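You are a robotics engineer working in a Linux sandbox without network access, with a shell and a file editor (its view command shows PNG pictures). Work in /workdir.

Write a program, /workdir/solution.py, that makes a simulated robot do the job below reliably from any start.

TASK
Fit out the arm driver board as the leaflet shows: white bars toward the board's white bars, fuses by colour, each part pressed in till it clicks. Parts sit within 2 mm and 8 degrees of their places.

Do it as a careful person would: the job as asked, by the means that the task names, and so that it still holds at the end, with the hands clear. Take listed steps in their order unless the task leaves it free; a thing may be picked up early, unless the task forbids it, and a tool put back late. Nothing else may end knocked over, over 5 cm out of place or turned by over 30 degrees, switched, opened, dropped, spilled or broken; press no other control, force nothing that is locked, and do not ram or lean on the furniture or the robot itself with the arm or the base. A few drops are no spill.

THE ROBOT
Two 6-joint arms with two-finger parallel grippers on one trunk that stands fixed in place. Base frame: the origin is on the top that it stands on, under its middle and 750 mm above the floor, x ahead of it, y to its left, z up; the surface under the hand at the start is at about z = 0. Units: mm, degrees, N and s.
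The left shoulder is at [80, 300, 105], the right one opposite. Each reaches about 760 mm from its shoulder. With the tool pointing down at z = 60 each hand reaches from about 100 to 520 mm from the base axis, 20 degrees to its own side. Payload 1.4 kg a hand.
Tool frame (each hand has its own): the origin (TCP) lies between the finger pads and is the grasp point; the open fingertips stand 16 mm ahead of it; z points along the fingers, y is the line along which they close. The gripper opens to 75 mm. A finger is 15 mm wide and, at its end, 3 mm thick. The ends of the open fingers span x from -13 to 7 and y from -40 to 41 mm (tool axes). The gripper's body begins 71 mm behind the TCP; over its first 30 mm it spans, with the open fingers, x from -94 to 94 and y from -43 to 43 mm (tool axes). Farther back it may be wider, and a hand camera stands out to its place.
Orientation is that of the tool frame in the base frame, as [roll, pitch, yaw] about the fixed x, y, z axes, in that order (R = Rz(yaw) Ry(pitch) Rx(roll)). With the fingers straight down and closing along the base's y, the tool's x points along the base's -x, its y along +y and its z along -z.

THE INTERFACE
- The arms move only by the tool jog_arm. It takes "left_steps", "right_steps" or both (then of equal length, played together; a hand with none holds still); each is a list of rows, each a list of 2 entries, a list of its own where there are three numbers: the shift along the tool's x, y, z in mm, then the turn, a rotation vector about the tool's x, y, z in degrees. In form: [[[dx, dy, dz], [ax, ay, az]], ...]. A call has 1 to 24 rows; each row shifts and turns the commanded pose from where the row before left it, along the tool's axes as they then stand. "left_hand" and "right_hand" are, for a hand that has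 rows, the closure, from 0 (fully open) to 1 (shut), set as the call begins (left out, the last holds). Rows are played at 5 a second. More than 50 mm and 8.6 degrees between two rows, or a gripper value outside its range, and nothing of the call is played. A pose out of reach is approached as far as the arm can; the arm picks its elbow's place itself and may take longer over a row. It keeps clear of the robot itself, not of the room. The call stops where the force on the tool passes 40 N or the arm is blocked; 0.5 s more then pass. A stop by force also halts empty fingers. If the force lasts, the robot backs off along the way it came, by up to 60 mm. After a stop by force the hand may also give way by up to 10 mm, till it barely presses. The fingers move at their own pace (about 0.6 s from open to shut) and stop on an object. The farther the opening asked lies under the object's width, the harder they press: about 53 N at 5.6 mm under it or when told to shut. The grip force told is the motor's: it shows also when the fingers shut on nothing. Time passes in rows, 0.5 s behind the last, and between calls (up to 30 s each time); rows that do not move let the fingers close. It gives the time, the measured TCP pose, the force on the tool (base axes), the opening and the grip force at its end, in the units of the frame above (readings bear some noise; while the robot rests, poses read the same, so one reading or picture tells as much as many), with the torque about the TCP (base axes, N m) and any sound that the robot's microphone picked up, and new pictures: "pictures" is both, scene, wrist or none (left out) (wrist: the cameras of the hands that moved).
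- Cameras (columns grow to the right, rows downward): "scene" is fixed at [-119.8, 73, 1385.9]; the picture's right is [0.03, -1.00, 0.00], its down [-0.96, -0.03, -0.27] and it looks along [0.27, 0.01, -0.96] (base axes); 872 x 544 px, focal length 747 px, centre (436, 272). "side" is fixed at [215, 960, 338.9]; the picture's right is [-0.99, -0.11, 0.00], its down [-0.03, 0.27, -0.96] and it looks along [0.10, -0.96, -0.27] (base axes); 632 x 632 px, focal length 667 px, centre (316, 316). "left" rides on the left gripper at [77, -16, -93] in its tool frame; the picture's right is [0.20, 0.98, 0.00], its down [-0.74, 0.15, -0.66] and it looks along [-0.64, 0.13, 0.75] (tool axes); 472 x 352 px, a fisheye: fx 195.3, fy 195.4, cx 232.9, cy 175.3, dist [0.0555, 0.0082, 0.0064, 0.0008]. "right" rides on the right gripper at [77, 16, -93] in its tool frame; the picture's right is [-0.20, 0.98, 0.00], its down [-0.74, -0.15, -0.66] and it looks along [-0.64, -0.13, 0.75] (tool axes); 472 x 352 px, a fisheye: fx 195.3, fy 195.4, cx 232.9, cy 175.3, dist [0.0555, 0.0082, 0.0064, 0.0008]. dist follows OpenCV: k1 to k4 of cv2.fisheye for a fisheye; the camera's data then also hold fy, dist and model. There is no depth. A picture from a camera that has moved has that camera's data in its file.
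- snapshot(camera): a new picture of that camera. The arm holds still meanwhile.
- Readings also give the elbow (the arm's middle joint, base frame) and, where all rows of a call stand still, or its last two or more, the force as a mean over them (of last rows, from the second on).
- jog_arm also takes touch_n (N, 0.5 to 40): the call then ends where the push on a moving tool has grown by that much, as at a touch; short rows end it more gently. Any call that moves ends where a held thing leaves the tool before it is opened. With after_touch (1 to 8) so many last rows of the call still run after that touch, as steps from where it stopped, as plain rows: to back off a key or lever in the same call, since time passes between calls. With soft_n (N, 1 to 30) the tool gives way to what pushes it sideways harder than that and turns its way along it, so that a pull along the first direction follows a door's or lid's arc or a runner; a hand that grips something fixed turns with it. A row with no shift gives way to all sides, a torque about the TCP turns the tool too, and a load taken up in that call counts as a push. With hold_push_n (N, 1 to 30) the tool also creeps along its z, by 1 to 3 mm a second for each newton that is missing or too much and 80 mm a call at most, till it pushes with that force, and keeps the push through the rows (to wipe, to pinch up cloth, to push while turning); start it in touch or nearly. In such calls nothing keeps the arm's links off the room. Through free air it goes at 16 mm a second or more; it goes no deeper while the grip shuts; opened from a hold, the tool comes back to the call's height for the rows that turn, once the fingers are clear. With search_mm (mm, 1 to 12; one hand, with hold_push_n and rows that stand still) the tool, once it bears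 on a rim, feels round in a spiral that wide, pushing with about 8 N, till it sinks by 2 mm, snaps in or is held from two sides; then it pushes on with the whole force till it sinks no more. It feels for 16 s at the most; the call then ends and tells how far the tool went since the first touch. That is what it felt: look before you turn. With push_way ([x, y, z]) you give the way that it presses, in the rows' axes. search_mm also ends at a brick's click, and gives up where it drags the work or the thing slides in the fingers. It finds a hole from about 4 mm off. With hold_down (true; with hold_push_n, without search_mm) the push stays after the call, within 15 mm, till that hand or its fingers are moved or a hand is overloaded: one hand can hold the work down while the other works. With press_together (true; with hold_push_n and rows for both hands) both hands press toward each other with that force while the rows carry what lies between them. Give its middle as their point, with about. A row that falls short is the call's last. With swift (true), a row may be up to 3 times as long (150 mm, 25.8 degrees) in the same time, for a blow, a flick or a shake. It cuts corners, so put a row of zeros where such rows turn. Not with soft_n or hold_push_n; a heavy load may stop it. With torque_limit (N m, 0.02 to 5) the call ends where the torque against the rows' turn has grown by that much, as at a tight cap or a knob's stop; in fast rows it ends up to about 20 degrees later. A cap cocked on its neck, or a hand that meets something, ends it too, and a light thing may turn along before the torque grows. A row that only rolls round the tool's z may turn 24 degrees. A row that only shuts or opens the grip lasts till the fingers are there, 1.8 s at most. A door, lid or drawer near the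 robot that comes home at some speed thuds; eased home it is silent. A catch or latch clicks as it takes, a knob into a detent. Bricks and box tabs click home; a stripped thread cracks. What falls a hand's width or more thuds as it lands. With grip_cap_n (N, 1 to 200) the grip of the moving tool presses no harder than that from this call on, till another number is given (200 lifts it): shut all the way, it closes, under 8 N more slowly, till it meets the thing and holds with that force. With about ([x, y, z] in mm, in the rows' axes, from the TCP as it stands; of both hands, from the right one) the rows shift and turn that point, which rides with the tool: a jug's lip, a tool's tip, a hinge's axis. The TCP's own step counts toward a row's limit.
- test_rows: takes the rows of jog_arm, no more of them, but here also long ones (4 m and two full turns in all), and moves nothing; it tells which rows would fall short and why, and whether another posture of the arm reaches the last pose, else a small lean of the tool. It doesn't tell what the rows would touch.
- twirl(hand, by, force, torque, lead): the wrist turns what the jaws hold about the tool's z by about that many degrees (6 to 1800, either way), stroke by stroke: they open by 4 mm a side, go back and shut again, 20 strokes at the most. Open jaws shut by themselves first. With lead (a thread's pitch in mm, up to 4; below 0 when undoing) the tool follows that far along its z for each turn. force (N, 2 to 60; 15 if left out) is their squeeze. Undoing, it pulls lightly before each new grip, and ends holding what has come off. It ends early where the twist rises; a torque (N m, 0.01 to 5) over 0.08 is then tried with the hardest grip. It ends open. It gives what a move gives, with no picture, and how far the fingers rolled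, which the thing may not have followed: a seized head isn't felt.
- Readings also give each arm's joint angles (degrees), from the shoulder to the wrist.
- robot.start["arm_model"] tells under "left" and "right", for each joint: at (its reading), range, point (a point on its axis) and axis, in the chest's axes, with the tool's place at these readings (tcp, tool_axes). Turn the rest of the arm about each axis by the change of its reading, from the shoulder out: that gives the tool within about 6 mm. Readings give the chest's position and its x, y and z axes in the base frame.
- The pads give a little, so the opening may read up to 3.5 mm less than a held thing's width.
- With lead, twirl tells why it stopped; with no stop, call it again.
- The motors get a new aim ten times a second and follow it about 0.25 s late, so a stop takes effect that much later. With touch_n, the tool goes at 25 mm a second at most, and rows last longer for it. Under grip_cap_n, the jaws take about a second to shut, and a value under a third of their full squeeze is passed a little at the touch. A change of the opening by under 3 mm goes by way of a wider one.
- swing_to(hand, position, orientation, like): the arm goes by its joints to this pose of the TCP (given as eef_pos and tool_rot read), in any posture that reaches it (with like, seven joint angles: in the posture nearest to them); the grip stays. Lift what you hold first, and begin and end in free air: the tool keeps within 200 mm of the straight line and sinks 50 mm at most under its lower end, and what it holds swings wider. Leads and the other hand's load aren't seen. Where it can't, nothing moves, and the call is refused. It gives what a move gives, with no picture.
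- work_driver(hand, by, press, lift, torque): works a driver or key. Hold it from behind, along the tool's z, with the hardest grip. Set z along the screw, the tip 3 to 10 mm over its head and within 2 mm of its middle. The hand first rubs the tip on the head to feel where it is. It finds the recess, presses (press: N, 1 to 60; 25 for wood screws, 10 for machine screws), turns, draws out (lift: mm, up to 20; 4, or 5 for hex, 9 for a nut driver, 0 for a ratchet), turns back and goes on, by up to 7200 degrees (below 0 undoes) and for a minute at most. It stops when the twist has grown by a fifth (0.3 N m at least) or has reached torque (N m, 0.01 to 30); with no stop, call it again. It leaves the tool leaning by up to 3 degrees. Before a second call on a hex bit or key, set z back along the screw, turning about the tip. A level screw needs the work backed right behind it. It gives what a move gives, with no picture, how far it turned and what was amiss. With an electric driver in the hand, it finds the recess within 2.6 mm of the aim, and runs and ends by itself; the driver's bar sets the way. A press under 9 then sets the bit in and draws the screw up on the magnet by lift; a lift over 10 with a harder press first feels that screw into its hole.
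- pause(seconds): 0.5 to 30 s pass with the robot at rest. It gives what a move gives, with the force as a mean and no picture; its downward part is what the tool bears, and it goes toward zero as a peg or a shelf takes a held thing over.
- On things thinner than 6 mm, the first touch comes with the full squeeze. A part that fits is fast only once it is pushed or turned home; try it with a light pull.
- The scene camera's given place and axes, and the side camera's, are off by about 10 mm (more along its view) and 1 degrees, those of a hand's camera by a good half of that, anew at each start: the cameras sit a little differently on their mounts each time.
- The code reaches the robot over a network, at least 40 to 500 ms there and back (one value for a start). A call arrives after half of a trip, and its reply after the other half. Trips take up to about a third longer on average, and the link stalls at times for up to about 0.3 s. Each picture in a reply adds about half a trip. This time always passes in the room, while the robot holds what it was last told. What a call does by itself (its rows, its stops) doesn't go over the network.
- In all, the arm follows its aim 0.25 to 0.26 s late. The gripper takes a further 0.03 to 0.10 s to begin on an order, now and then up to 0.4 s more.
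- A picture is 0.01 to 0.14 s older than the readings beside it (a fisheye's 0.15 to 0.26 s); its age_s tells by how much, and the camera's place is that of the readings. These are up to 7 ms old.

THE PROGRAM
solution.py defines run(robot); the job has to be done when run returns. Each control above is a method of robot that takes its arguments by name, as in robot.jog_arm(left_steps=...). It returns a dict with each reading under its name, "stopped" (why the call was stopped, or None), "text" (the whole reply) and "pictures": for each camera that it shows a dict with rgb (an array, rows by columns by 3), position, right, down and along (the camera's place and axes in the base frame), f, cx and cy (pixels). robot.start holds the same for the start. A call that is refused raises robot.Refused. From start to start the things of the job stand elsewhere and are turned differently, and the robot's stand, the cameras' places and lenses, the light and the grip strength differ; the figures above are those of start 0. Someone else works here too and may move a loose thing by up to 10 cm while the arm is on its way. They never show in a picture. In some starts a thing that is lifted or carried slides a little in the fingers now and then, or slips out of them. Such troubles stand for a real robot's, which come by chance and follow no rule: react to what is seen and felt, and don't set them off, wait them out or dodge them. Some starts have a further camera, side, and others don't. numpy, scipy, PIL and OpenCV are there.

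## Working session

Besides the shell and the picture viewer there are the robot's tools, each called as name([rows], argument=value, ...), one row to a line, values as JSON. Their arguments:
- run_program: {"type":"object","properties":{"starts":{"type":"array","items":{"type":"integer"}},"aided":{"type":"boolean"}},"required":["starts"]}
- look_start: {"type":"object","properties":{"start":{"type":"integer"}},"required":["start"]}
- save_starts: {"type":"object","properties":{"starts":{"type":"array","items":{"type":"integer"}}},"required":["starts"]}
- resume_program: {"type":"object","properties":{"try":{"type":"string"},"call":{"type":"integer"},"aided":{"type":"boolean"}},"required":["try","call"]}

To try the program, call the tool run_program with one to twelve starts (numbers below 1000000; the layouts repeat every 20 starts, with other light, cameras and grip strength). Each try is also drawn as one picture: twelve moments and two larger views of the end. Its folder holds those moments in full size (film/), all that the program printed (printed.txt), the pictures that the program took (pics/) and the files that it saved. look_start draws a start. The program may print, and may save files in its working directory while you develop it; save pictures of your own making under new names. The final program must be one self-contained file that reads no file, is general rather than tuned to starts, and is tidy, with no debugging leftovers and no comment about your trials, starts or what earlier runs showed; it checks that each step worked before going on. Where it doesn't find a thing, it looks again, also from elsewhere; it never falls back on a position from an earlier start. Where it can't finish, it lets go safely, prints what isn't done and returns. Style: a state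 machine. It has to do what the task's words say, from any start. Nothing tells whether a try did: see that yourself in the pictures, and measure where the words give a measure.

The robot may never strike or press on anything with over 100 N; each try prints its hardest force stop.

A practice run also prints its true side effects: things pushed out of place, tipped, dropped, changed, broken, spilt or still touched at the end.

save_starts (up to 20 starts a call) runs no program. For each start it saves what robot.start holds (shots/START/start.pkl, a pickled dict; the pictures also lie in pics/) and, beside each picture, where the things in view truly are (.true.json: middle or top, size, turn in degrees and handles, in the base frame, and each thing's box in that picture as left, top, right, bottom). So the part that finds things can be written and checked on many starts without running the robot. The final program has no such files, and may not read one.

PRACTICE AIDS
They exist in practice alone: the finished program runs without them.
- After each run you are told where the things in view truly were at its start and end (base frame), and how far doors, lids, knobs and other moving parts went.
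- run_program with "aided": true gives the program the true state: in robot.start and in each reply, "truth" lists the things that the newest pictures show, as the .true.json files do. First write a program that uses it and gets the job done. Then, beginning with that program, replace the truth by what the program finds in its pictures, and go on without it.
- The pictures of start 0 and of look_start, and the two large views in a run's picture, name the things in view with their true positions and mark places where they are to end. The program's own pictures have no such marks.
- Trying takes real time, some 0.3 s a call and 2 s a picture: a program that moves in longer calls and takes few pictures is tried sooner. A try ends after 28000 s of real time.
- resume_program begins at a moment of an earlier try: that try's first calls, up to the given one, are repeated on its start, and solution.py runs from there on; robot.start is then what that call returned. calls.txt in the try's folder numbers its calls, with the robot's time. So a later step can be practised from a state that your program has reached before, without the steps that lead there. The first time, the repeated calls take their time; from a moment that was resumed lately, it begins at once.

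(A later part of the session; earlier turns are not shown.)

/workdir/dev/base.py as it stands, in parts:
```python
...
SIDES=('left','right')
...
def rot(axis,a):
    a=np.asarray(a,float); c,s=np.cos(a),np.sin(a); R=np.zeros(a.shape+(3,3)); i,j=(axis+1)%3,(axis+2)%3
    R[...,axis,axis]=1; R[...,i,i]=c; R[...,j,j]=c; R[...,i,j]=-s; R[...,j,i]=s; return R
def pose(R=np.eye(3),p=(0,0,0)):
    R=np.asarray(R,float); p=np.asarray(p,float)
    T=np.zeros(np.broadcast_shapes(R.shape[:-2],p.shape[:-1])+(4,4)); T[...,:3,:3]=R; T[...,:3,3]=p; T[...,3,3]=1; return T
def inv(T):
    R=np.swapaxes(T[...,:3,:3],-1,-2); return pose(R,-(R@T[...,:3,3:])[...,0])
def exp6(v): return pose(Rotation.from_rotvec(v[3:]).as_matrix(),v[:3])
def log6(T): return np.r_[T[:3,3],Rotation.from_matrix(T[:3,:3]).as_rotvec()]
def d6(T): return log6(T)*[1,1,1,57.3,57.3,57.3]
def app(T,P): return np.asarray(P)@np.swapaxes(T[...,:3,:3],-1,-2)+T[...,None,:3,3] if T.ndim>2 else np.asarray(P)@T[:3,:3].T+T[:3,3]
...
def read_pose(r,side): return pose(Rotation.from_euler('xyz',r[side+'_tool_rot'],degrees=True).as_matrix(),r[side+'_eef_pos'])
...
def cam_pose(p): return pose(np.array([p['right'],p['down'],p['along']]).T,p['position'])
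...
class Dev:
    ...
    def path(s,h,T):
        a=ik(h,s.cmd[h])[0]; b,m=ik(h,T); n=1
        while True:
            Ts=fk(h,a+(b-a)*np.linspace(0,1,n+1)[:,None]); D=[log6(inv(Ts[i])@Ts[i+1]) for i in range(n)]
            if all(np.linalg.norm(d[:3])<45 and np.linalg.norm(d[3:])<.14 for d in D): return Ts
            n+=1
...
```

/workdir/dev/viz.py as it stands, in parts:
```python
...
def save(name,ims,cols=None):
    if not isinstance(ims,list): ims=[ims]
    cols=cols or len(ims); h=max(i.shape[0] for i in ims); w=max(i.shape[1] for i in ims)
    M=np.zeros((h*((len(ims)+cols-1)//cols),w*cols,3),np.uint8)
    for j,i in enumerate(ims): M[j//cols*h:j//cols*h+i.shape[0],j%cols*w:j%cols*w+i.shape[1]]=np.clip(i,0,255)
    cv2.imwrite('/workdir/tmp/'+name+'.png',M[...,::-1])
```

View /workdir/tmp/a.png

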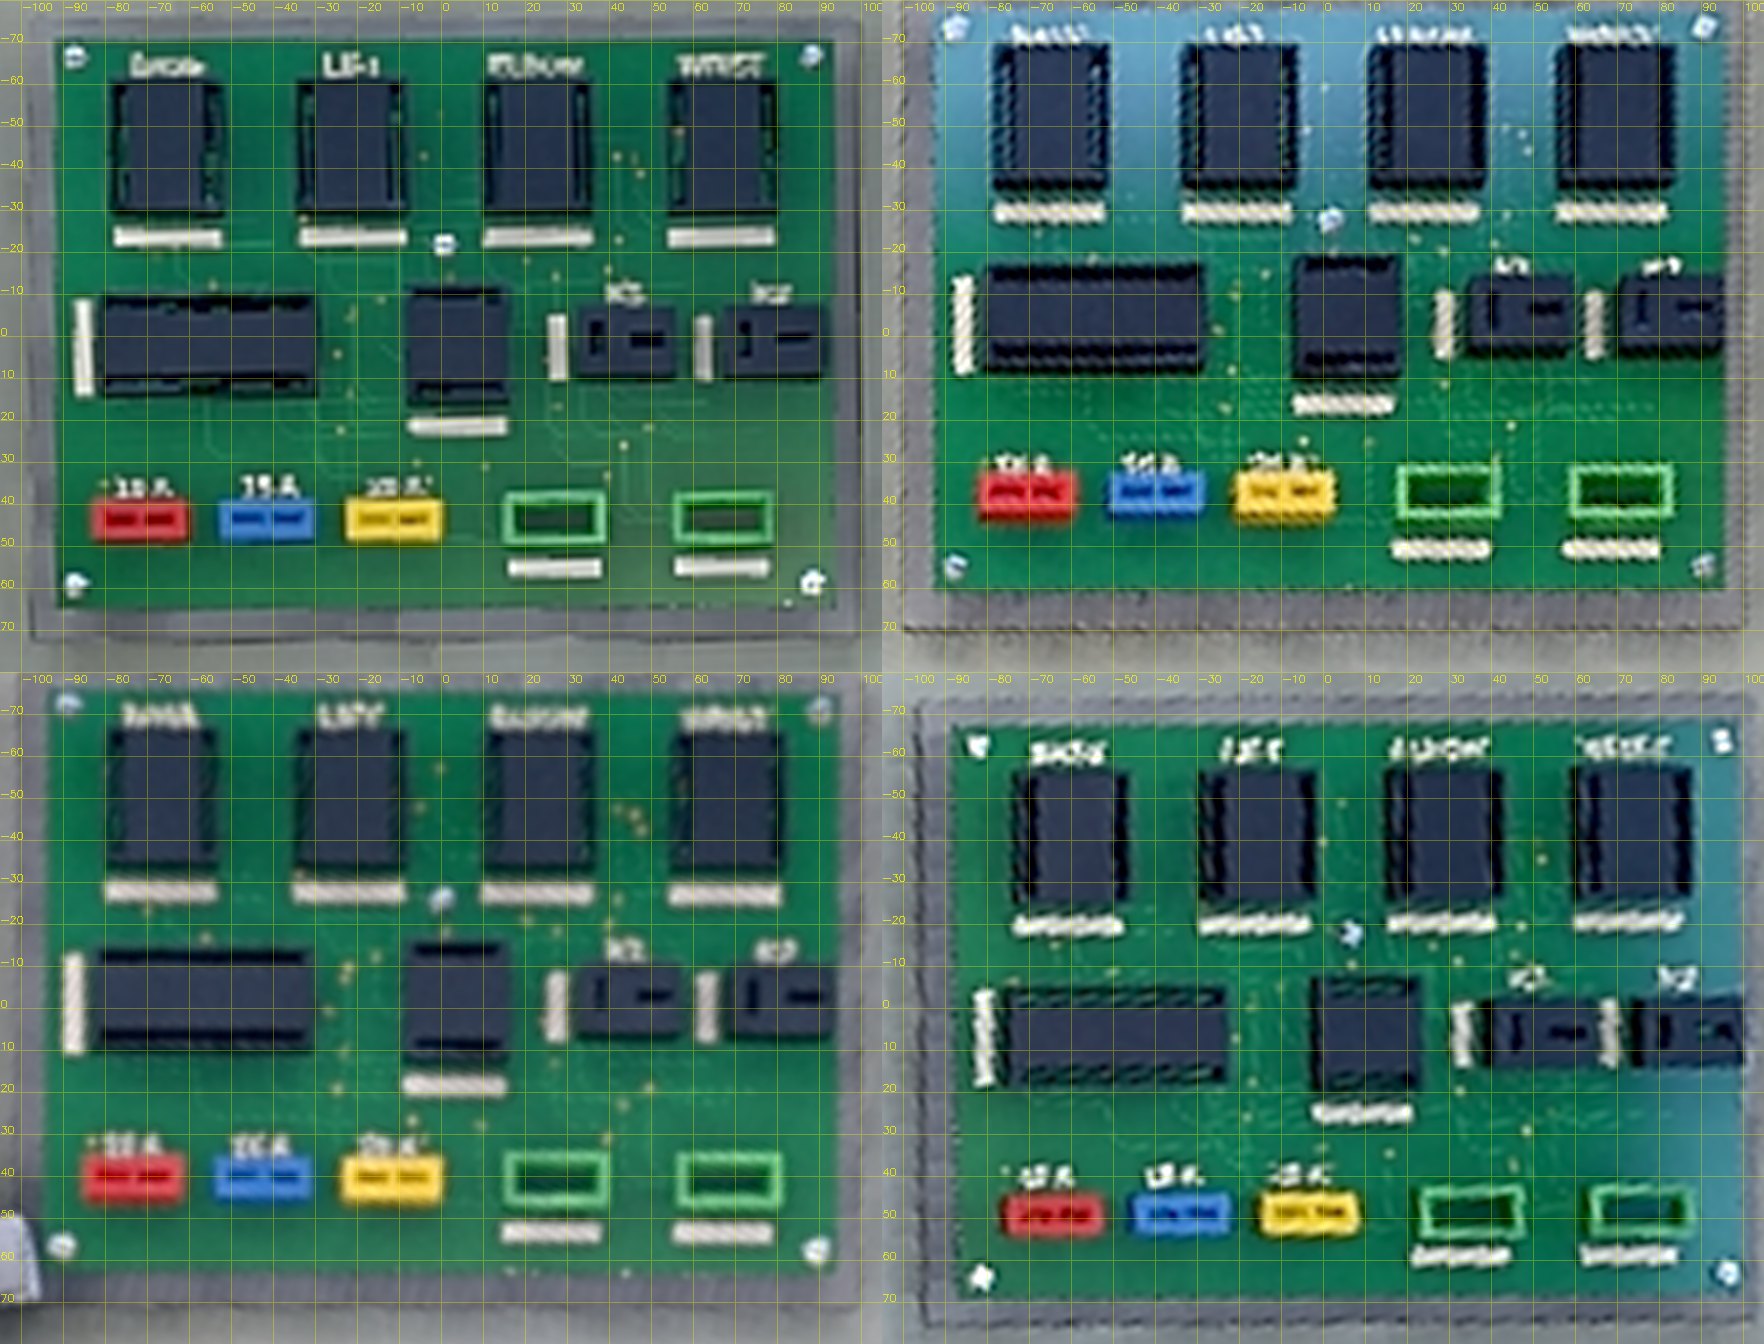

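```bash
cd /workdir
cd dev; cat > vis.py <<'E'
from base import *
import cv2
from scipy.spatial import ConvexHull
cv2.setNumThreads(1)
def box(material,x,y,z): return material,np.array([[a,b,c] for a in x for b in y for c in z],float)
def block(material,cx,cy,sx,sy,z0,z1): return box(material,(cx-sx/2,cx+sx/2),(cy-sy/2,cy+sy/2),(z0,z1))
def disc(material,cx,cy,r,z0,z1,n=8): return material,np.array([[cx+r*np.cos(a),cy+r*np.sin(a),z] for a in (np.arange(n)+.5)*2*np.pi/n for z in(z0,z1)])
_hulls={}
def planes_of(V):
    key=V.tobytes()
    if key not in _hulls:
        E=ConvexHull(V).equations; _hulls[key]=E[np.unique(E.round(4)+0.,axis=0,return_index=True)[1]]
    return _hulls[key]
class Model:
    def __init__(s,solids):
        s.solids=solids; s.regions=[]; planes=[]; ids=[]; s.spans=[]; pts=[]; s.starts=[]
        for material,V in solids:
            E=planes_of(V); s.spans.append((len(planes),len(planes)+len(E))); thin=np.ptp(V,axis=0)
            for e in E:
                a=int(np.abs(e[:3]).argmax()); key=(material,a,1 if e[a]>0 else -1)
                if thin.min()<.35 and a!=thin.argmin(): key=(material,int(thin.argmin()),1)
                if key not in s.regions: s.regions.append(key)
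                planes.append(e); ids.append(s.regions.index(key))
            s.starts.append(sum(map(len,pts)))
            if thin.max()>45:
                i,j=np.triu_indices(len(V),1); V=np.vstack([V]+[V[i]*t+V[j]*(1-t) for t in(.2,.4,.6,.8)])
            pts.append(V)
        s.planes=np.array(planes); s.ids=np.array(ids); s.points=np.vstack(pts)
class View:
    def __init__(s,pic,T=None):
        s.image=pic['rgb'].astype(np.float32)/255; s.T=cam_pose(pic) if T is None else T
        s.f=np.array([pic['f'],pic.get('fy',pic['f'])]); s.c=np.array([pic['cx'],pic['cy']])
        s.fish='dist' in pic; s.angle=np.linspace(0,2.2 if s.fish else 1.3,600); t=s.angle
        s.radius=t*np.polyval(list(pic['dist'][::-1])+[1],t*t) if s.fish else np.tan(t)
        h,w=s.image.shape[:2]; u,v=np.meshgrid(np.arange(w),np.arange(h))
        s.valid=(np.hypot(u-w/2,v-h/2)<w/2-8 if s.fish else u>=0).astype(np.float32); s.blur=1.1 if s.fish else .7
    def project(s,P):
        r=np.hypot(P[...,0],P[...,1])+1e-9
        return P[...,:2]*(np.interp(np.arctan2(r,P[...,2]),s.angle,s.radius)/r)[...,None]*s.f+s.c
    def rays(s,u,v):
        x,y=(u-s.c[0])/s.f[0],(v-s.c[1])/s.f[1]; r=np.hypot(x,y)+1e-9; t=np.interp(r,s.radius,s.angle); k=np.sin(t)/r
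        return np.stack([x*k,y*k,np.cos(t)])
def smooth(a,sigma): 
    k=2*int(2.6*sigma+.5)+1
    return cv2.GaussianBlur(a,(k,k),sigma,borderType=cv2.BORDER_REPLICATE).reshape(a.shape)
class Patch:
    """part of a view, `step` pixels to a cell, `fine` rays each way per cell"""
    def __init__(s,view,P,margin,step=1,fine=3):
        px=view.project(P); size=np.array(view.image.shape[1::-1])
        lo=np.clip(px.min(0)-margin,0,size-4*step).astype(int); hi=np.clip(px.max(0)+margin,lo+4*step,size).astype(int)
        s.view,s.step,s.fine,s.lo=view,step,fine,lo; s.w,s.h=w,h=(hi-lo)//step
        cut=np.s_[lo[1]:lo[1]+h*step,lo[0]:lo[0]+w*step]
        s.image=cv2.resize(view.image[cut],(w,h),interpolation=cv2.INTER_AREA); s.valid=cv2.resize(view.valid[cut],(w,h),interpolation=cv2.INTER_AREA)
        s.blur=view.blur/step
        if step>1: s.image=smooth(s.image,.7); s.blur=np.hypot(s.blur,.7)
        j,i=np.meshgrid(np.arange(w*fine),np.arange(h*fine))
        s.cell=(i//fine)*w+j//fine
        s.rays=view.rays(lo[0]-.5+(j+(i*.382+.2)%1)*step/fine,lo[1]-.5+(i+(j*.382+.7)%1)*step/fine).astype(np.float32)
    def blank(s): return np.zeros(s.cell.shape,np.float32),np.zeros(s.cell.shape,np.int32)
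    def cast(s,model,T,near,label,first):
        """T: model in the camera"""
        N=model.planes[:,:3]@T[:3,:3].T; c=N@T[:3,3]-model.planes[:,3]; U=(N/np.where(abs(c)<1e-6,1e-6,c)[:,None]).astype(np.float32)
        px=(s.view.project(app(T,model.points))-s.lo+.5)*s.fine/s.step; size=s.cell.shape[::-1]
        lo=np.clip(np.minimum.reduceat(px,model.starts)-2,0,size).astype(int).tolist(); hi=np.clip(np.maximum.reduceat(px,model.starts)+3,0,size).astype(int).tolist()
        for (a,b),(x0,y0),(x1,y1) in zip(model.spans,lo,hi):
            front=c[a:b]<0
            if x1<=x0 or y1<=y0 or not front.any(): continue
            d=s.rays[:,y0:y1,x0:x1].reshape(3,-1); F=U[a:b][front]@d; u=F.min(0)
            hit=np.flatnonzero((u>near[y0:y1,x0:x1].ravel())&(u>(U[a:b][~front]@d).max(0)))
            y,x=np.divmod(hit,x1-x0); near[y+y0,x+x0]=u[hit]; label[y+y0,x+x0]=first+model.ids[a:b][front][F[:,hit].argmin(0)]
    def shares(s,label,n):
        used=np.flatnonzero(np.bincount(label.ravel(),minlength=n)+(np.arange(n)==0)); index=np.zeros(n,int); index[used]=np.arange(len(used))
        A=np.bincount((s.cell*len(used)+index[label]).ravel(),minlength=s.w*s.h*len(used)).astype(np.float32)/s.fine**2
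        return smooth(A.reshape(s.h,s.w,-1),s.blur),used,index[label]
def fill(image,known,sigmas=(1.2,3,8)):
    """spread known pixels into the rest"""
    w=known.astype(np.float32)[...,None]+1e-9; a=np.concatenate([image*w,w],-1); out=a.mean((0,1))*1e-5+a
    for k,sg in enumerate(sigmas): out=out+smooth(a,sg)*.03**(k+1)
    return out[...,:3]/out[...,3:]
PAINT=dict(plate=(130,130,140),pcb=(15,100,60),white=(225,220,210),socket=(35,42,62),slot=(8,10,14),red=(200,40,50),blue=(50,115,200),yellow=(235,195,50),green=(70,170,90),
  text=(120,160,140),steel=(190,195,205),brass=(170,140,50),purple=(85,35,130),alu=(190,195,210),black=(25,25,28),orange=(215,120,35),glass=(40,55,80),navy=(25,60,130),finger=(25,24,24),pink=(210,140,150),tray=(200,195,200),grey=(120,125,130))
def paint(model,R):
    out=[]
    for m,a,sg in model.regions:
        base=m.split(':')[0]; out.append(np.array(PAINT[base])/255*(.72+.28*R[2,a]*sg)*(.45 if m.endswith(':hole') else 1))
    return np.array(out)
def compare(patch,model,T,static=(),local=True,hp=3.,scale=.06,jac=True,stiff=1.,keep=None):
    """T: model in the world.  Returns normal equations for a step in the model's own frame."""
    C=inv(patch.view.T); near,label=patch.blank(); Tc=C@T
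    patch.cast(model,Tc,near,label,1); mu=[np.zeros((1,3)),paint(model,T[:3,:3])]; own=n=1+len(model.regions)
    for m,S in static:
        patch.cast(m,C@S,near,label,n); n+=len(m.regions); mu.append(paint(m,S[:3,:3]))
    A,used,label=patch.shares(label,n); mu=np.vstack(mu)[used[1:]]; I=patch.image; mine=(used>0)&(used<own)
    alpha=A[...,mine].sum(-1); free=(A[...,0]>.97)&(patch.valid>.9)
    if local: bg=fill(I,free)
    else: bg=np.broadcast_to(np.median(I[free],0) if free.any() else np.float32([.5]*3),I.shape)
    Y=(I-A[...,:1]*bg).reshape(-1,3); X=A[...,1:].reshape(len(Y),-1); w=patch.valid.ravel().copy()
    if keep is not None: w=w*keep.ravel()
    base=w
    for k in range(2):
        Xw=X*w[:,None]; col=np.linalg.solve(Xw.T@X+stiff*np.eye(len(mu)),Xw.T@Y+stiff*mu).astype(np.float32)
        r=Y-X@col; w=base/(1+(r*r).sum(1)/(3*scale)**2)
    r=r.reshape(I.shape); out=dict(render=I-r,alpha=alpha,col=col,used=used,area=X.sum(0),mu=mu,raw=r)
    def high(a): 
        if not hp: return a
        W=w.reshape(*alpha.shape,1); return a-smooth(a*W,hp)/(smooth(W,hp)+1e-4)
    r=high(r); e=(r*r).sum(-1).ravel()/scale**2; wt=base/(1+e); out.update(r=r,wt=wt,high=high,cost=(base*np.log1p(e)).sum())
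    if not jac: return out
    table=np.vstack([[0,0,0],col]).astype(np.float32); flat=label.ravel(); nf=near.ravel(); rays=patch.rays.reshape(3,-1); cell=patch.cell.ravel(); W=label.shape[1]; bgf=bg.reshape(-1,3)
    J=np.zeros((len(Y),18),np.float32)
    for axis,step in((0,1),(1,W)):
        a=np.flatnonzero(flat[:-step]!=flat[step:]); a=a[a%W<W-1]; b=a+step; f=np.where(nf[a]>nf[b],a,b); k=mine[flat[f]]; a,b,f=a[k],b[k],f[k]
        if not len(a): continue
        P=(rays[:,f]/nf[f]).T.astype(float); p0=patch.view.project(P)[:,axis]
        G=np.stack([patch.view.project(P+.01*Tc[:3,i])[:,axis]-p0 for i in range(3)],1)*100
        flow=np.hstack([G,np.cross(app(inv(Tc),P),G)])/(patch.step*patch.fine)
        colour=lambda i:np.where(flat[i,None]==0,bgf[cell[i]],table[flat[i]])
        V=((colour(a)-colour(b))[:,:,None]*flow[:,None,:]).reshape(-1,18)/2
        idx=(np.r_[cell[a],cell[b]][:,None]*18+np.arange(18)).ravel()
        J+=np.bincount(idx,np.vstack([V,V]).ravel(),J.size).reshape(J.shape)
    J=high(smooth(J.reshape(patch.h,patch.w,18),patch.blur)).reshape(-1,6); Jw=J*np.repeat(wt,3)[:,None]
    out.update(J=J,H=(Jw.T@J).astype(float)/scale**2,g=(Jw.T@r.ravel()).astype(float)/scale**2); return out
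def fit(view,model,T,levels=((4,6),(2,5),(1,4)),sig=(30,30,30,.3,.3,.3),static=(),fine=2,**k):
    T0=T; P=np.diag(1/np.array(sig)**2)
    for step,n in levels:
        patch=Patch(view,app(inv(view.T)@T,model.points),7*step,step,fine)
        for i in range(n):
            o=compare(patch,model,T,static,local=step==1,hp=3 if step==1 else 5,scale=.06 if step==1 else .1,**k)
            d=np.linalg.solve(o['H']+P,o['g']+P@log6(inv(T)@T0)); T=T@exp6(d*1.3)
            if d@o['H']@d<.3: break
    o['patch']=patch
    return T,o
def show(o,sc=3,gamma=.8):
    I=o['patch'].image; a=np.hstack([np.clip(I,0,1)**gamma,np.clip(o['render'],0,1)**gamma,np.clip(.5+2*o['r']*o['patch'].valid[...,None],0,1)])*255
    return cv2.resize(a,None,fx=sc,fy=sc,interpolation=cv2.INTER_NEAREST)
E
cat > boardm.py <<'E'
from vis import *
B0=dict(px=200,py=150,pz=4,bx=186,by=136,bz=13,dx=22,dpitch=44,dy=41,dsx=26,dsy=31,dz=21.5,dbar=20.5,dbl=26,bw=4,dslot=10,dsw=2.5,dsl=27,
 cx=-56,cy=-5,csx=52,csy=24,cz=21.5,cbar=-85.5,cbl=23,cslot=9,csl=48,ox=4,oy=-5,osx=24,osy=26,oz=21.5,obar=-24.5,obl=24,oslot=10,osl=19,
 rx=43,rpitch=35,ry=-5,rsx=23,rsy=17,rz=26,rbar=-15.5,rbl=16,r1=-6.5,r1l=8,r2=5,r2l=8,rsw=2.2,fx=-42,fpitch=30,fy=-47,fsx=23,fsy=10,fz=22,f1=4.7,f1l=7,fsw=2.2,
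 hx=26.5,hpitch=40,hy=-46.5,hsx=24,hsy=12,hz=22,hix=19,hiy=7,hbar=-58,hbl=22,sx=88,sy=63,sr=2.7,smy=19,sz=14.5,ty=61.5,ky=8,ay=-38.5)
def board(p):
    g=type('P',(),p); S=[block('plate',0,0,g.px,g.py,0,g.pz),block('pcb',0,0,g.bx,g.by,g.bz-1.6,g.bz)]
    mark=lambda m,x,y,sx,sy,z=g.bz:S.append(block(m,x,y,sx,sy,z,z+.1))
    for i,tw in enumerate((18,14,23,21)):
        x=(i-1.5)*g.dpitch; S.append(block('socket:d',x,g.dy,g.dsx,g.dsy,g.bz,g.dz)); mark('white',x,g.dbar,g.dbl,g.bw); mark('text',x,g.ty,tw,4.5)
        for s in(-1,1): mark('slot',x+s*g.dslot,g.dy,g.dsw,g.dsl,g.dz)
    S.append(block('socket',g.cx,g.cy,g.csx,g.csy,g.bz,g.cz)); mark('white',g.cbar,g.cy,g.bw,g.cbl)
    S.append(block('socket',g.ox,g.oy,g.osx,g.osy,g.bz,g.oz)); mark('white',g.ox,g.obar,g.obl,g.bw)
    for s in(-1,1): mark('slot',g.cx,g.cy+s*g.cslot,g.csl,g.dsw,g.cz); mark('slot',g.ox,g.oy+s*g.oslot,g.osl,g.dsw,g.oz)
    for i in range(2):
        x=g.rx+i*g.rpitch; S.append(block('socket',x,g.ry,g.rsx,g.rsy,g.bz,g.rz)); mark('white',x+g.rbar,g.ry,g.bw,g.rbl); mark('text',x,g.ky,9,4.5)
        mark('slot',x+g.r1,g.ry,g.rsw,g.r1l,g.rz); mark('slot',x+g.r2,g.ry,g.r2l,g.rsw,g.rz)
        x=g.hx+i*g.hpitch; mark('white',x,g.hbar,g.hbl,g.bw); mark('green:hole',x,g.hy,g.hix,g.hiy)
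        for s in(-1,1):
            S.append(block('green',x+s*(g.hsx+g.hix)/4,g.hy,(g.hsx-g.hix)/2,g.hsy,g.bz,g.hz)); S.append(block('green',x,g.hy+s*(g.hsy+g.hiy)/4,g.hix,(g.hsy-g.hiy)/2,g.bz,g.hz))
    for i,m in enumerate(('red','blue','yellow')):
        x=g.fx+(i-1)*g.fpitch; S.append(block(m,x,g.fy,g.fsx,g.fsy,g.bz,g.fz)); mark('text',x,g.ay,14,4.5)
        for s in(-1,1): mark(m+':hole',x+s*g.f1,g.fy,g.f1l,g.fsw,g.fz)
    for x,y in[(a*g.sx,b*g.sy) for a in(-1,1) for b in(-1,1)]+[(0,g.smy)]:
        S.append(disc('steel',x,y,g.sr,g.bz,g.sz))
    return Model(S)
def mask_hand(view,h):
    """rough: hide the open gripper"""
    g=cv2.GaussianBlur(view.image,(0,0),1); poly=[np.array([[171,146],[60,258],[95,310],[110,352],[345,352],[372,298],[295,165],[282,168],[265,292],[160,292]])]
    m=np.zeros(view.valid.shape,np.uint8); cv2.fillPoly(m,poly,1); m=cv2.dilate(m,np.ones((25,25),np.uint8))
    if h=='right': m=m[:,::-1]
    view.valid*=1-m
E
cat > /workdir/tmp/f.py <<'E'
import sys; sys.path.insert(0,'/workdir/dev')
from boardm import *
from viz import save
L=[e for e in pickle.load(open('/workdir/runs/004_start0/log.pkl','rb')) if e['tag']=='board' and e['cam'] in SIDES]
M=board(B0); B=pose(rot(2,np.radians(14)),[333,114,0]); ims=[]; res=[]
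for i,e in enumerate(L):
    v=View(e['pic']); mask_hand(v,e['cam']); t=time.time()
    T,o=fit(v,M,B,levels=((6,10),(3,8),(2,4),(1,4)),stiff=3)
    q=o['cost']/(o['alpha']*o['patch'].valid).sum(); res.append((T,q))
    if i%6==0: print(i,e['cam'],d6(inv(B)@T),'%.2f %.2fs'%(q,time.time()-t))
    if i in(0,6,48): ims.append(show(o,2))
print(np.array([q for T,q in res]))
pickle.dump(res,open('/workdir/tmp/bres.pkl','wb')); save('a',ims,1)
E
export OMP_NUM_THREADS=1 OPENBLAS_NUM_THREADS=1; python3 /workdir/tmp/f.py
```

```text
0 left [ -4.25 -15.59  12.65  -2.16  -2.28  -2.67] 0.59 0.43s
6 left [ -6.54 -17.16  10.7   -2.32  -1.62  -2.46] 0.73 0.44s
12 left [ -6.32 -16.99  13.77  -2.35  -1.72  -2.29] 0.72 0.30s
18 left [-6.74 -2.1  20.   -0.26 -2.85 -2.31] 0.76 0.24s
24 left [ 0.38 -5.56 14.83 -0.35 -2.31 -2.34] 0.86 0.29s
30 left [-1.7  -8.37 12.21 -2.77 -2.11 -2.49] 0.79 0.32s
36 left [ -9.67 -11.55  18.14  -3.8   -0.03  -2.61] 1.02 0.25s
42 left [ -6.96 -15.82  20.59  -3.21  -1.6   -3.06] 0.89 0.24s
48 right [ -7.65 -25.3  -16.73  -2.32   7.71  -3.79] 0.81 0.21s
54 right [  5.25 -21.95 -17.6    4.11  -1.81  -5.9 ] 1.32 0.26s
60 right [  0.23 -19.92 -18.3    0.61   7.    -3.83] 1.19 0.20s
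66 right [ 31.78  29.68 -65.01 -20.84  -4.11 -10.69] 1.68 0.15s
72 right [ -9.05 -24.78 -12.19  -1.97   7.26  -4.02] 0.93 0.32s
78 right [-10.31 -17.21   7.19   3.92   8.93   2.31] 1.09 0.42s
84 right [ 25.6    3.63 -38.1    3.6   -4.27  -4.17] 1.45 0.24s
[0.59 0.85 0.88 0.7  0.42 0.78 0.73 0.51 0.86 0.84 1.01 0.85 0.72 0.69 0.77 0.79 0.97 1.05 0.76 0.95 1.34 0.71 0.87 0.5  0.86 0.9  0.76 0.67 0.76 0.81 0.79
 0.79 0.49 0.85 0.71 0.69 1.02 0.77 0.55 0.97 0.97 0.91 0.89 0.89 0.98 0.85 0.73 1.4  0.81 1.33 0.83 1.5  1.43 1.16 1.32 0.85 1.36 0.7  1.08 0.69 1.19 1.11
 1.09 0.69 1.06 1.22 1.68 0.58 0.94 0.83 0.69 1.08 0.93 1.45 0.87 0.98 0.73 1.25 1.09 1.47 0.73 0.82 0.75 0.8  1.45 0.58 0.7  0.65 0.82 1.4 ]
```

View /workdir/tmp/a.png

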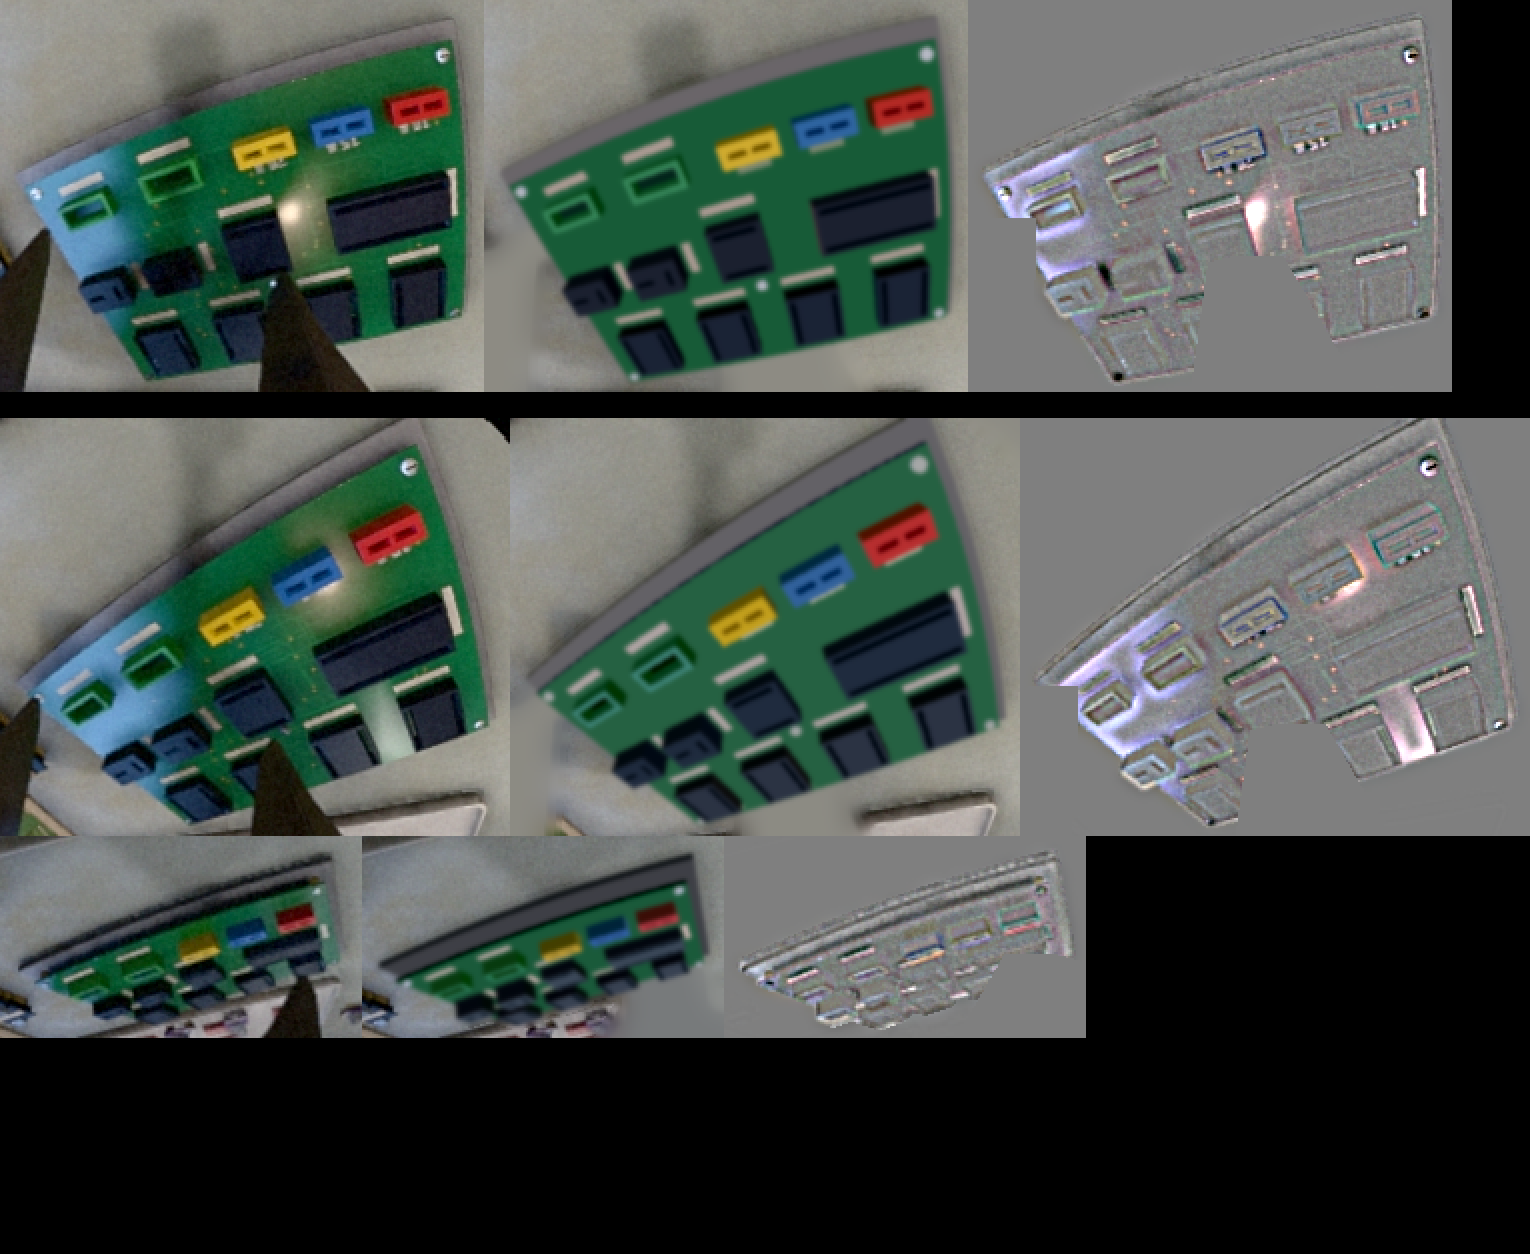

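```bash
cd /workdir/dev; cat > refine.py <<'E'
from vis import *
def rend(patch,model,T,static,o,keys):
    """render with the colours of o"""
    C=inv(patch.view.T); near,label=patch.blank(); patch.cast(model,C@T,near,label,1); n=1+len(model.regions); names=[None]+list(model.regions)
    for k,(m,S) in enumerate(static):
        patch.cast(m,C@S,near,label,n); n+=len(m.regions); names+=[(k,)+r for r in m.regions]
    A,used,_=patch.shares(label,n); col=np.array([keys.get(names[u],keys['mean']) for u in used[1:]],np.float32)
    return A[...,1:]@col,A[...,:1],names
def refine(build,p,items,free=None,iters=3,d=.4,prior=.3,fine=2,hp=3.,stiff=1.,scale=.06,verbose=True):
    """items: list of dict(view,T,static,sig)"""
    p=dict(p); free=free or list(p)
    for it in range(iters):
        M=build(p); Mp=[(build({**p,k:p[k]+d/2}),build({**p,k:p[k]-d/2})) for k in free]; H=np.eye(len(free))*prior; g=np.zeros(len(free)); cs=[]
        for e in items:
            st=e.get('static',()); e['T'],o=fit(e['view'],M,e['T'],levels=((1,5),),static=st,sig=e.get('sig',(30,30,30,.3,.3,.3)),fine=fine,stiff=stiff); patch=o['patch']
            o=compare(patch,M,e['T'],st,hp=hp,stiff=stiff,scale=scale); o['patch']=patch; e['o']=o; cs.append(o['cost']/(o['alpha']*patch.valid).sum())
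            F,a0,names=rend(patch,M,e['T'],st,o,{'mean':[.3]*3}); keys={names[u]:c for u,c in zip(o['used'][1:],o['col'])}; keys['mean']=o['col'].mean(0)
            bg=fill(patch.image,(a0[...,0]>.97)&(patch.valid>.9)); cols=[]
            for A,B in Mp:
                Fa,aa,_=rend(patch,A,e['T'],st,o,keys); Fb,ab,_=rend(patch,B,e['T'],st,o,keys)
                cols.append(o['high']((Fa-Fb+(aa-ab)*bg).astype(np.float32)/d).ravel())
            J=np.hstack([np.array(cols).T,o['J']]); Jw=J*np.repeat(o['wt'],3)[:,None]/scale**2; A=(Jw.T@J).astype(float); b=(Jw.T@o['r'].ravel()).astype(float); n=len(free)
            A[n:,n:]+=np.diag(1/np.array(e.get('sig',(30,30,30,.3,.3,.3)))**2)
            K=A[:n,n:]@np.linalg.inv(A[n:,n:]); w=e.get('w',1); H+=w*(A[:n,:n]-K@A[n:,:n]); g+=w*(b[:n]-K@b[n:])
        s=np.clip(np.linalg.solve(H,g)*1.5,-1,1)
        for k,x in zip(free,s): p[k]=round(float(p[k]+x),2)
        if verbose: print('it',it,'cost %.3f'%np.mean(cs),'max step %.2f'%abs(s).max(),free[int(abs(s).argmax())],flush=True)
    p['_sd']=dict(zip(free,np.sqrt(np.diag(np.linalg.inv(H))).round(2).tolist()))
    return p
E
cat > /workdir/tmp/f.py <<'E'
import sys; sys.path.insert(0,'/workdir/dev')
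from boardm import *
from refine import *
from viz import save
L=[e for e in pickle.load(open('/workdir/runs/004_start0/log.pkl','rb')) if e['tag']=='board' and e['cam'] in SIDES]
res=pickle.load(open('/workdir/tmp/bres.pkl','rb')); items=[]
for e,(T,q) in zip(L,res):
    v=View(e['pic']); mask_hand(v,e['cam']); c=(inv(T)@v.T)[:3,3]
    if q<1.0 and np.linalg.norm(c)<240: items.append(dict(view=v,T=T,c=c,h=e['cam']))
print(len(items)); items=items[::max(1,len(items)//16)]
print(np.array([e['c'] for e in items]).round().tolist())
free=[k for k in B0 if k not in('dpitch','bz')]
p=refine(board,B0,items,free,iters=4,stiff=3); sd=p.pop('_sd'); print(p); print({k:v for k,v in sd.items() if v>.1})
pickle.dump(p,open('/workdir/tmp/B1.pkl','wb'))
for blur in(.8,1,1.2,1.4):
    cs=[]
    for e in items:
        e['view'].blur=blur; T,o=fit(e['view'],board(p),e['T'],levels=((1,2),),stiff=3); cs.append(o['cost']/(o['alpha']*o['patch'].valid).sum())
    print(blur,[np.mean([c for c,e in zip(cs,items) if e['h']==h]) for h in SIDES])
E
export OMP_NUM_THREADS=1 OPENBLAS_NUM_THREADS=1; time python3 /workdir/tmp/f.py
```

```text
18
[[-15.0, -90.0, 167.0], [-51.0, -106.0, 147.0], [111.0, 122.0, 171.0], [-46.0, 38.0, 232.0], [-103.0, -43.0, 198.0], [-107.0, 95.0, 137.0], [-79.0, -96.0, 164.0], [46.0, 23.0, 201.0], [33.0, 18.0, 213.0], [-55.0, 77.0, 171.0], [-156.0, 66.0, 130.0], [2.0, -43.0, 201.0], [2.0, -32.0, 233.0], [-90.0, 29.0, 220.0], [28.0, -75.0, 213.0], [-91.0, -168.0, 132.0], [-11.0, -147.0, 187.0], [-82.0, -178.0, 106.0]]
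it 0 cost 0.704 max step 1.00 dsl
it 1 cost 0.648 max step 1.00 rz
it 2 cost 0.637 max step 0.88 osl
it 3 cost 0.635 max step 0.26 r2l
{'px': 199.48, 'py': 150.03, 'pz': 5.52, 'bx': 186.09, 'by': 136.45, 'bz': 13, 'dx': 22.0, 'dpitch': 44, 'dy': 41.24, 'dsx': 26.68, 'dsy': 31.98, 'dz': 21.4, 'dbar': 20.81, 'dbl': 25.34, 'bw': 3.47, 'dslot': 10.55, 'dsw': 2.86, 'dsl': 28.69, 'cx': -56.02, 'cy': -5.61, 'csx': 51.68, 'csy': 23.65, 'cz': 21.47, 'cbar': -86.28, 'cbl': 22.47, 'cslot': 9.05, 'csl': 48.22, 'ox': 3.02, 'oy': -5.68, 'osx': 24.62, 'osy': 27.84, 'oz': 21.29, 'obar': -24.19, 'obl': 23.44, 'oslot': 11.13, 'osl': 21.08, 'rx': 42.95, 'rpitch': 34.97, 'ry': -5.56, 'rsx': 23.62, 'rsy': 16.82, 'rz': 23.83, 'rbar': -16.08, 'rbl': 14.69, 'r1': -6.67, 'r1l': 8.01, 'r2': 5.37, 'r2l': 8.86, 'rsw': 3.13, 'fx': -42.02, 'fpitch': 29.95, 'fy': -47.61, 'fsx': 22.09, 'fsy': 9.11, 'fz': 23.34, 'f1': 4.59, 'f1l': 7.18, 'fsw': 2.73, 'hx': 26.1, 'hpitch': 40.08, 'hy': -47.55, 'hsx': 23.85, 'hsy': 11.79, 'hz': 23.28, 'hix': 20.05, 'hiy': 8.53, 'hbar': -58.21, 'hbl': 22.34, 'sx': 87.97, 'sy': 62.87, 'sr': 1.88, 'smy': 18.34, 'sz': 14.71, 'ty': 61.94, 'ky': 7.3, 'ay': -38.83}
{'dx': 1.83, 'csl': 0.15, 'osl': 0.17, 'r1l': 0.17, 'r2': 0.12, 'r2l': 0.19}
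0.8 [np.float32(0.60890484), np.float32(0.66401845)]
1 [np.float32(0.617029), np.float32(0.667602)]
1.2 [np.float32(0.6357781), np.float32(0.6834376)]
1.4 [np.float32(0.6622638), np.float32(0.70698595)]
real	3m4.652s
user	3m0.955s
sys	0m3.591s
```

```bash
cd /workdir/dev; cat > /workdir/tmp/kin.py <<'E'
import sys; sys.path.insert(0,'/workdir/dev')
from boardm import *
from scipy.optimize import least_squares
import os
L=[e for e in pickle.load(open('/workdir/runs/004_start0/log.pkl','rb')) if e['tag']=='board' and e['cam'] in SIDES]
res=pickle.load(open('/workdir/tmp/bres.pkl','rb')); M=board(pickle.load(open('/workdir/tmp/B1.pkl','rb')))
D=[]
for e,(T,q) in zip(L,res):
    h=e['cam']; Tr=read_pose(e['r'],h); D.append(dict(h=h,q=ik(h,Tr)[0],qc=ik(h,e['cmd'][h])[0],mount=inv(Tr)@cam_pose(e['pic']),C=inv(T)@cam_pose(e['pic']),cost=q,e=e,F=e['r'][h+'_force']))
B=pose(rot(2,np.radians(14)),[333,114,0])
def pred(d,x): return fk(d['h'],d['q']+x[:6])@MT[d['h']]@exp6(x[6:12])
MT={h:[d['mount'] for d in D if d['h']==h][0] for h in SIDES}
for h in SIDES:
    print(MT[h]); S=[d for d in D if d['h']==h]; print('mount spread',np.std([d6(inv(MT[h])@d['mount']) for d in S],0))
    G=[d for d in S if d['cost']<1.0]
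    f=lambda x:np.concatenate([log6(inv(pred(d,x))@B@d['C'])*[1,1,1,200,200,200] for d in G])
    x=least_squares(f,np.zeros(12),loss='soft_l1',f_scale=2).x; print(np.degrees(x[:6]),x[6:9],np.degrees(x[9:]),f(x).reshape(-1,6).std(0))
    for d in S:
        v=View(d['e']['pic'],pred(d,x)); mask_hand(v,h); v.blur=.9
        T,o=fit(v,M,B,levels=((4,8),(2,6),(1,10)),stiff=3); d['C']=inv(T)@v.T; d['cost']=o['cost']/(o['alpha']*o['patch'].valid).sum(); d['H']=o['H']
    print(np.array([d['cost'] for d in S]))
for d in D: d.pop('e')
pickle.dump((D,MT),open('/workdir/tmp/kinD.pkl','wb'))
E
export OMP_NUM_THREADS=1 OPENBLAS_NUM_THREADS=1; time python3 /workdir/tmp/kin.py
```

```text
[[  0.2   -0.74  -0.64  77.31]
 [  0.98   0.15   0.13 -16.94]
 [ -0.    -0.66   0.75 -93.86]
 [  0.     0.     0.     1.  ]]
mount spread [0.4  0.33 0.29 0.06 0.04 0.04]
[  1.13   1.55  -2.19   3.8    0.8  -63.6 ] [-109.31   38.19   55.02] [  0.03  42.46 -49.16] [3.6  3.21 2.21 2.1  2.16 1.35]
[0.52 0.81 0.82 0.67 0.34 0.71 0.63 0.45 0.76 0.75 0.94 0.79 0.66 0.65 0.71 0.73 0.91 0.98 0.65 0.89 0.75 0.65 0.81 0.42 0.76 0.83 0.64 0.56 0.71 0.75 0.68
 0.73 0.43 0.77 0.61 0.6  0.97 0.71 0.47 0.91 0.91 0.87 0.8  0.87 0.95]
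[[ -0.2   -0.74  -0.64  77.96]
 [  0.98  -0.15  -0.13  15.93]
 [  0.    -0.66   0.75 -93.24]
 [  0.     0.     0.     1.  ]]
mount spread [0.31 0.29 0.27 0.04 0.05 0.03]
[ 2.73 -2.16  2.75 -5.19 -1.49  3.06] [ 1.57 -1.58 -2.48] [-0.11  0.19 -0.21] [3.43 4.91 2.78 5.32 3.18 2.13]
[0.79 0.67 0.96 0.7  0.8  0.73 0.78 1.07 0.86 0.79 0.54 0.71 0.64 0.98 0.62 1.1  0.75 0.7  0.61 0.94 0.86 1.05 0.51 0.86 0.75 0.64 0.6  0.8  0.59 0.79 0.91
 0.62 0.64 0.67 0.69 0.66 0.72 0.55 0.74 0.93 0.52 0.66 0.56 0.67 0.92]
real	0m45.232s
user	0m44.925s
sys	0m0.244s
```

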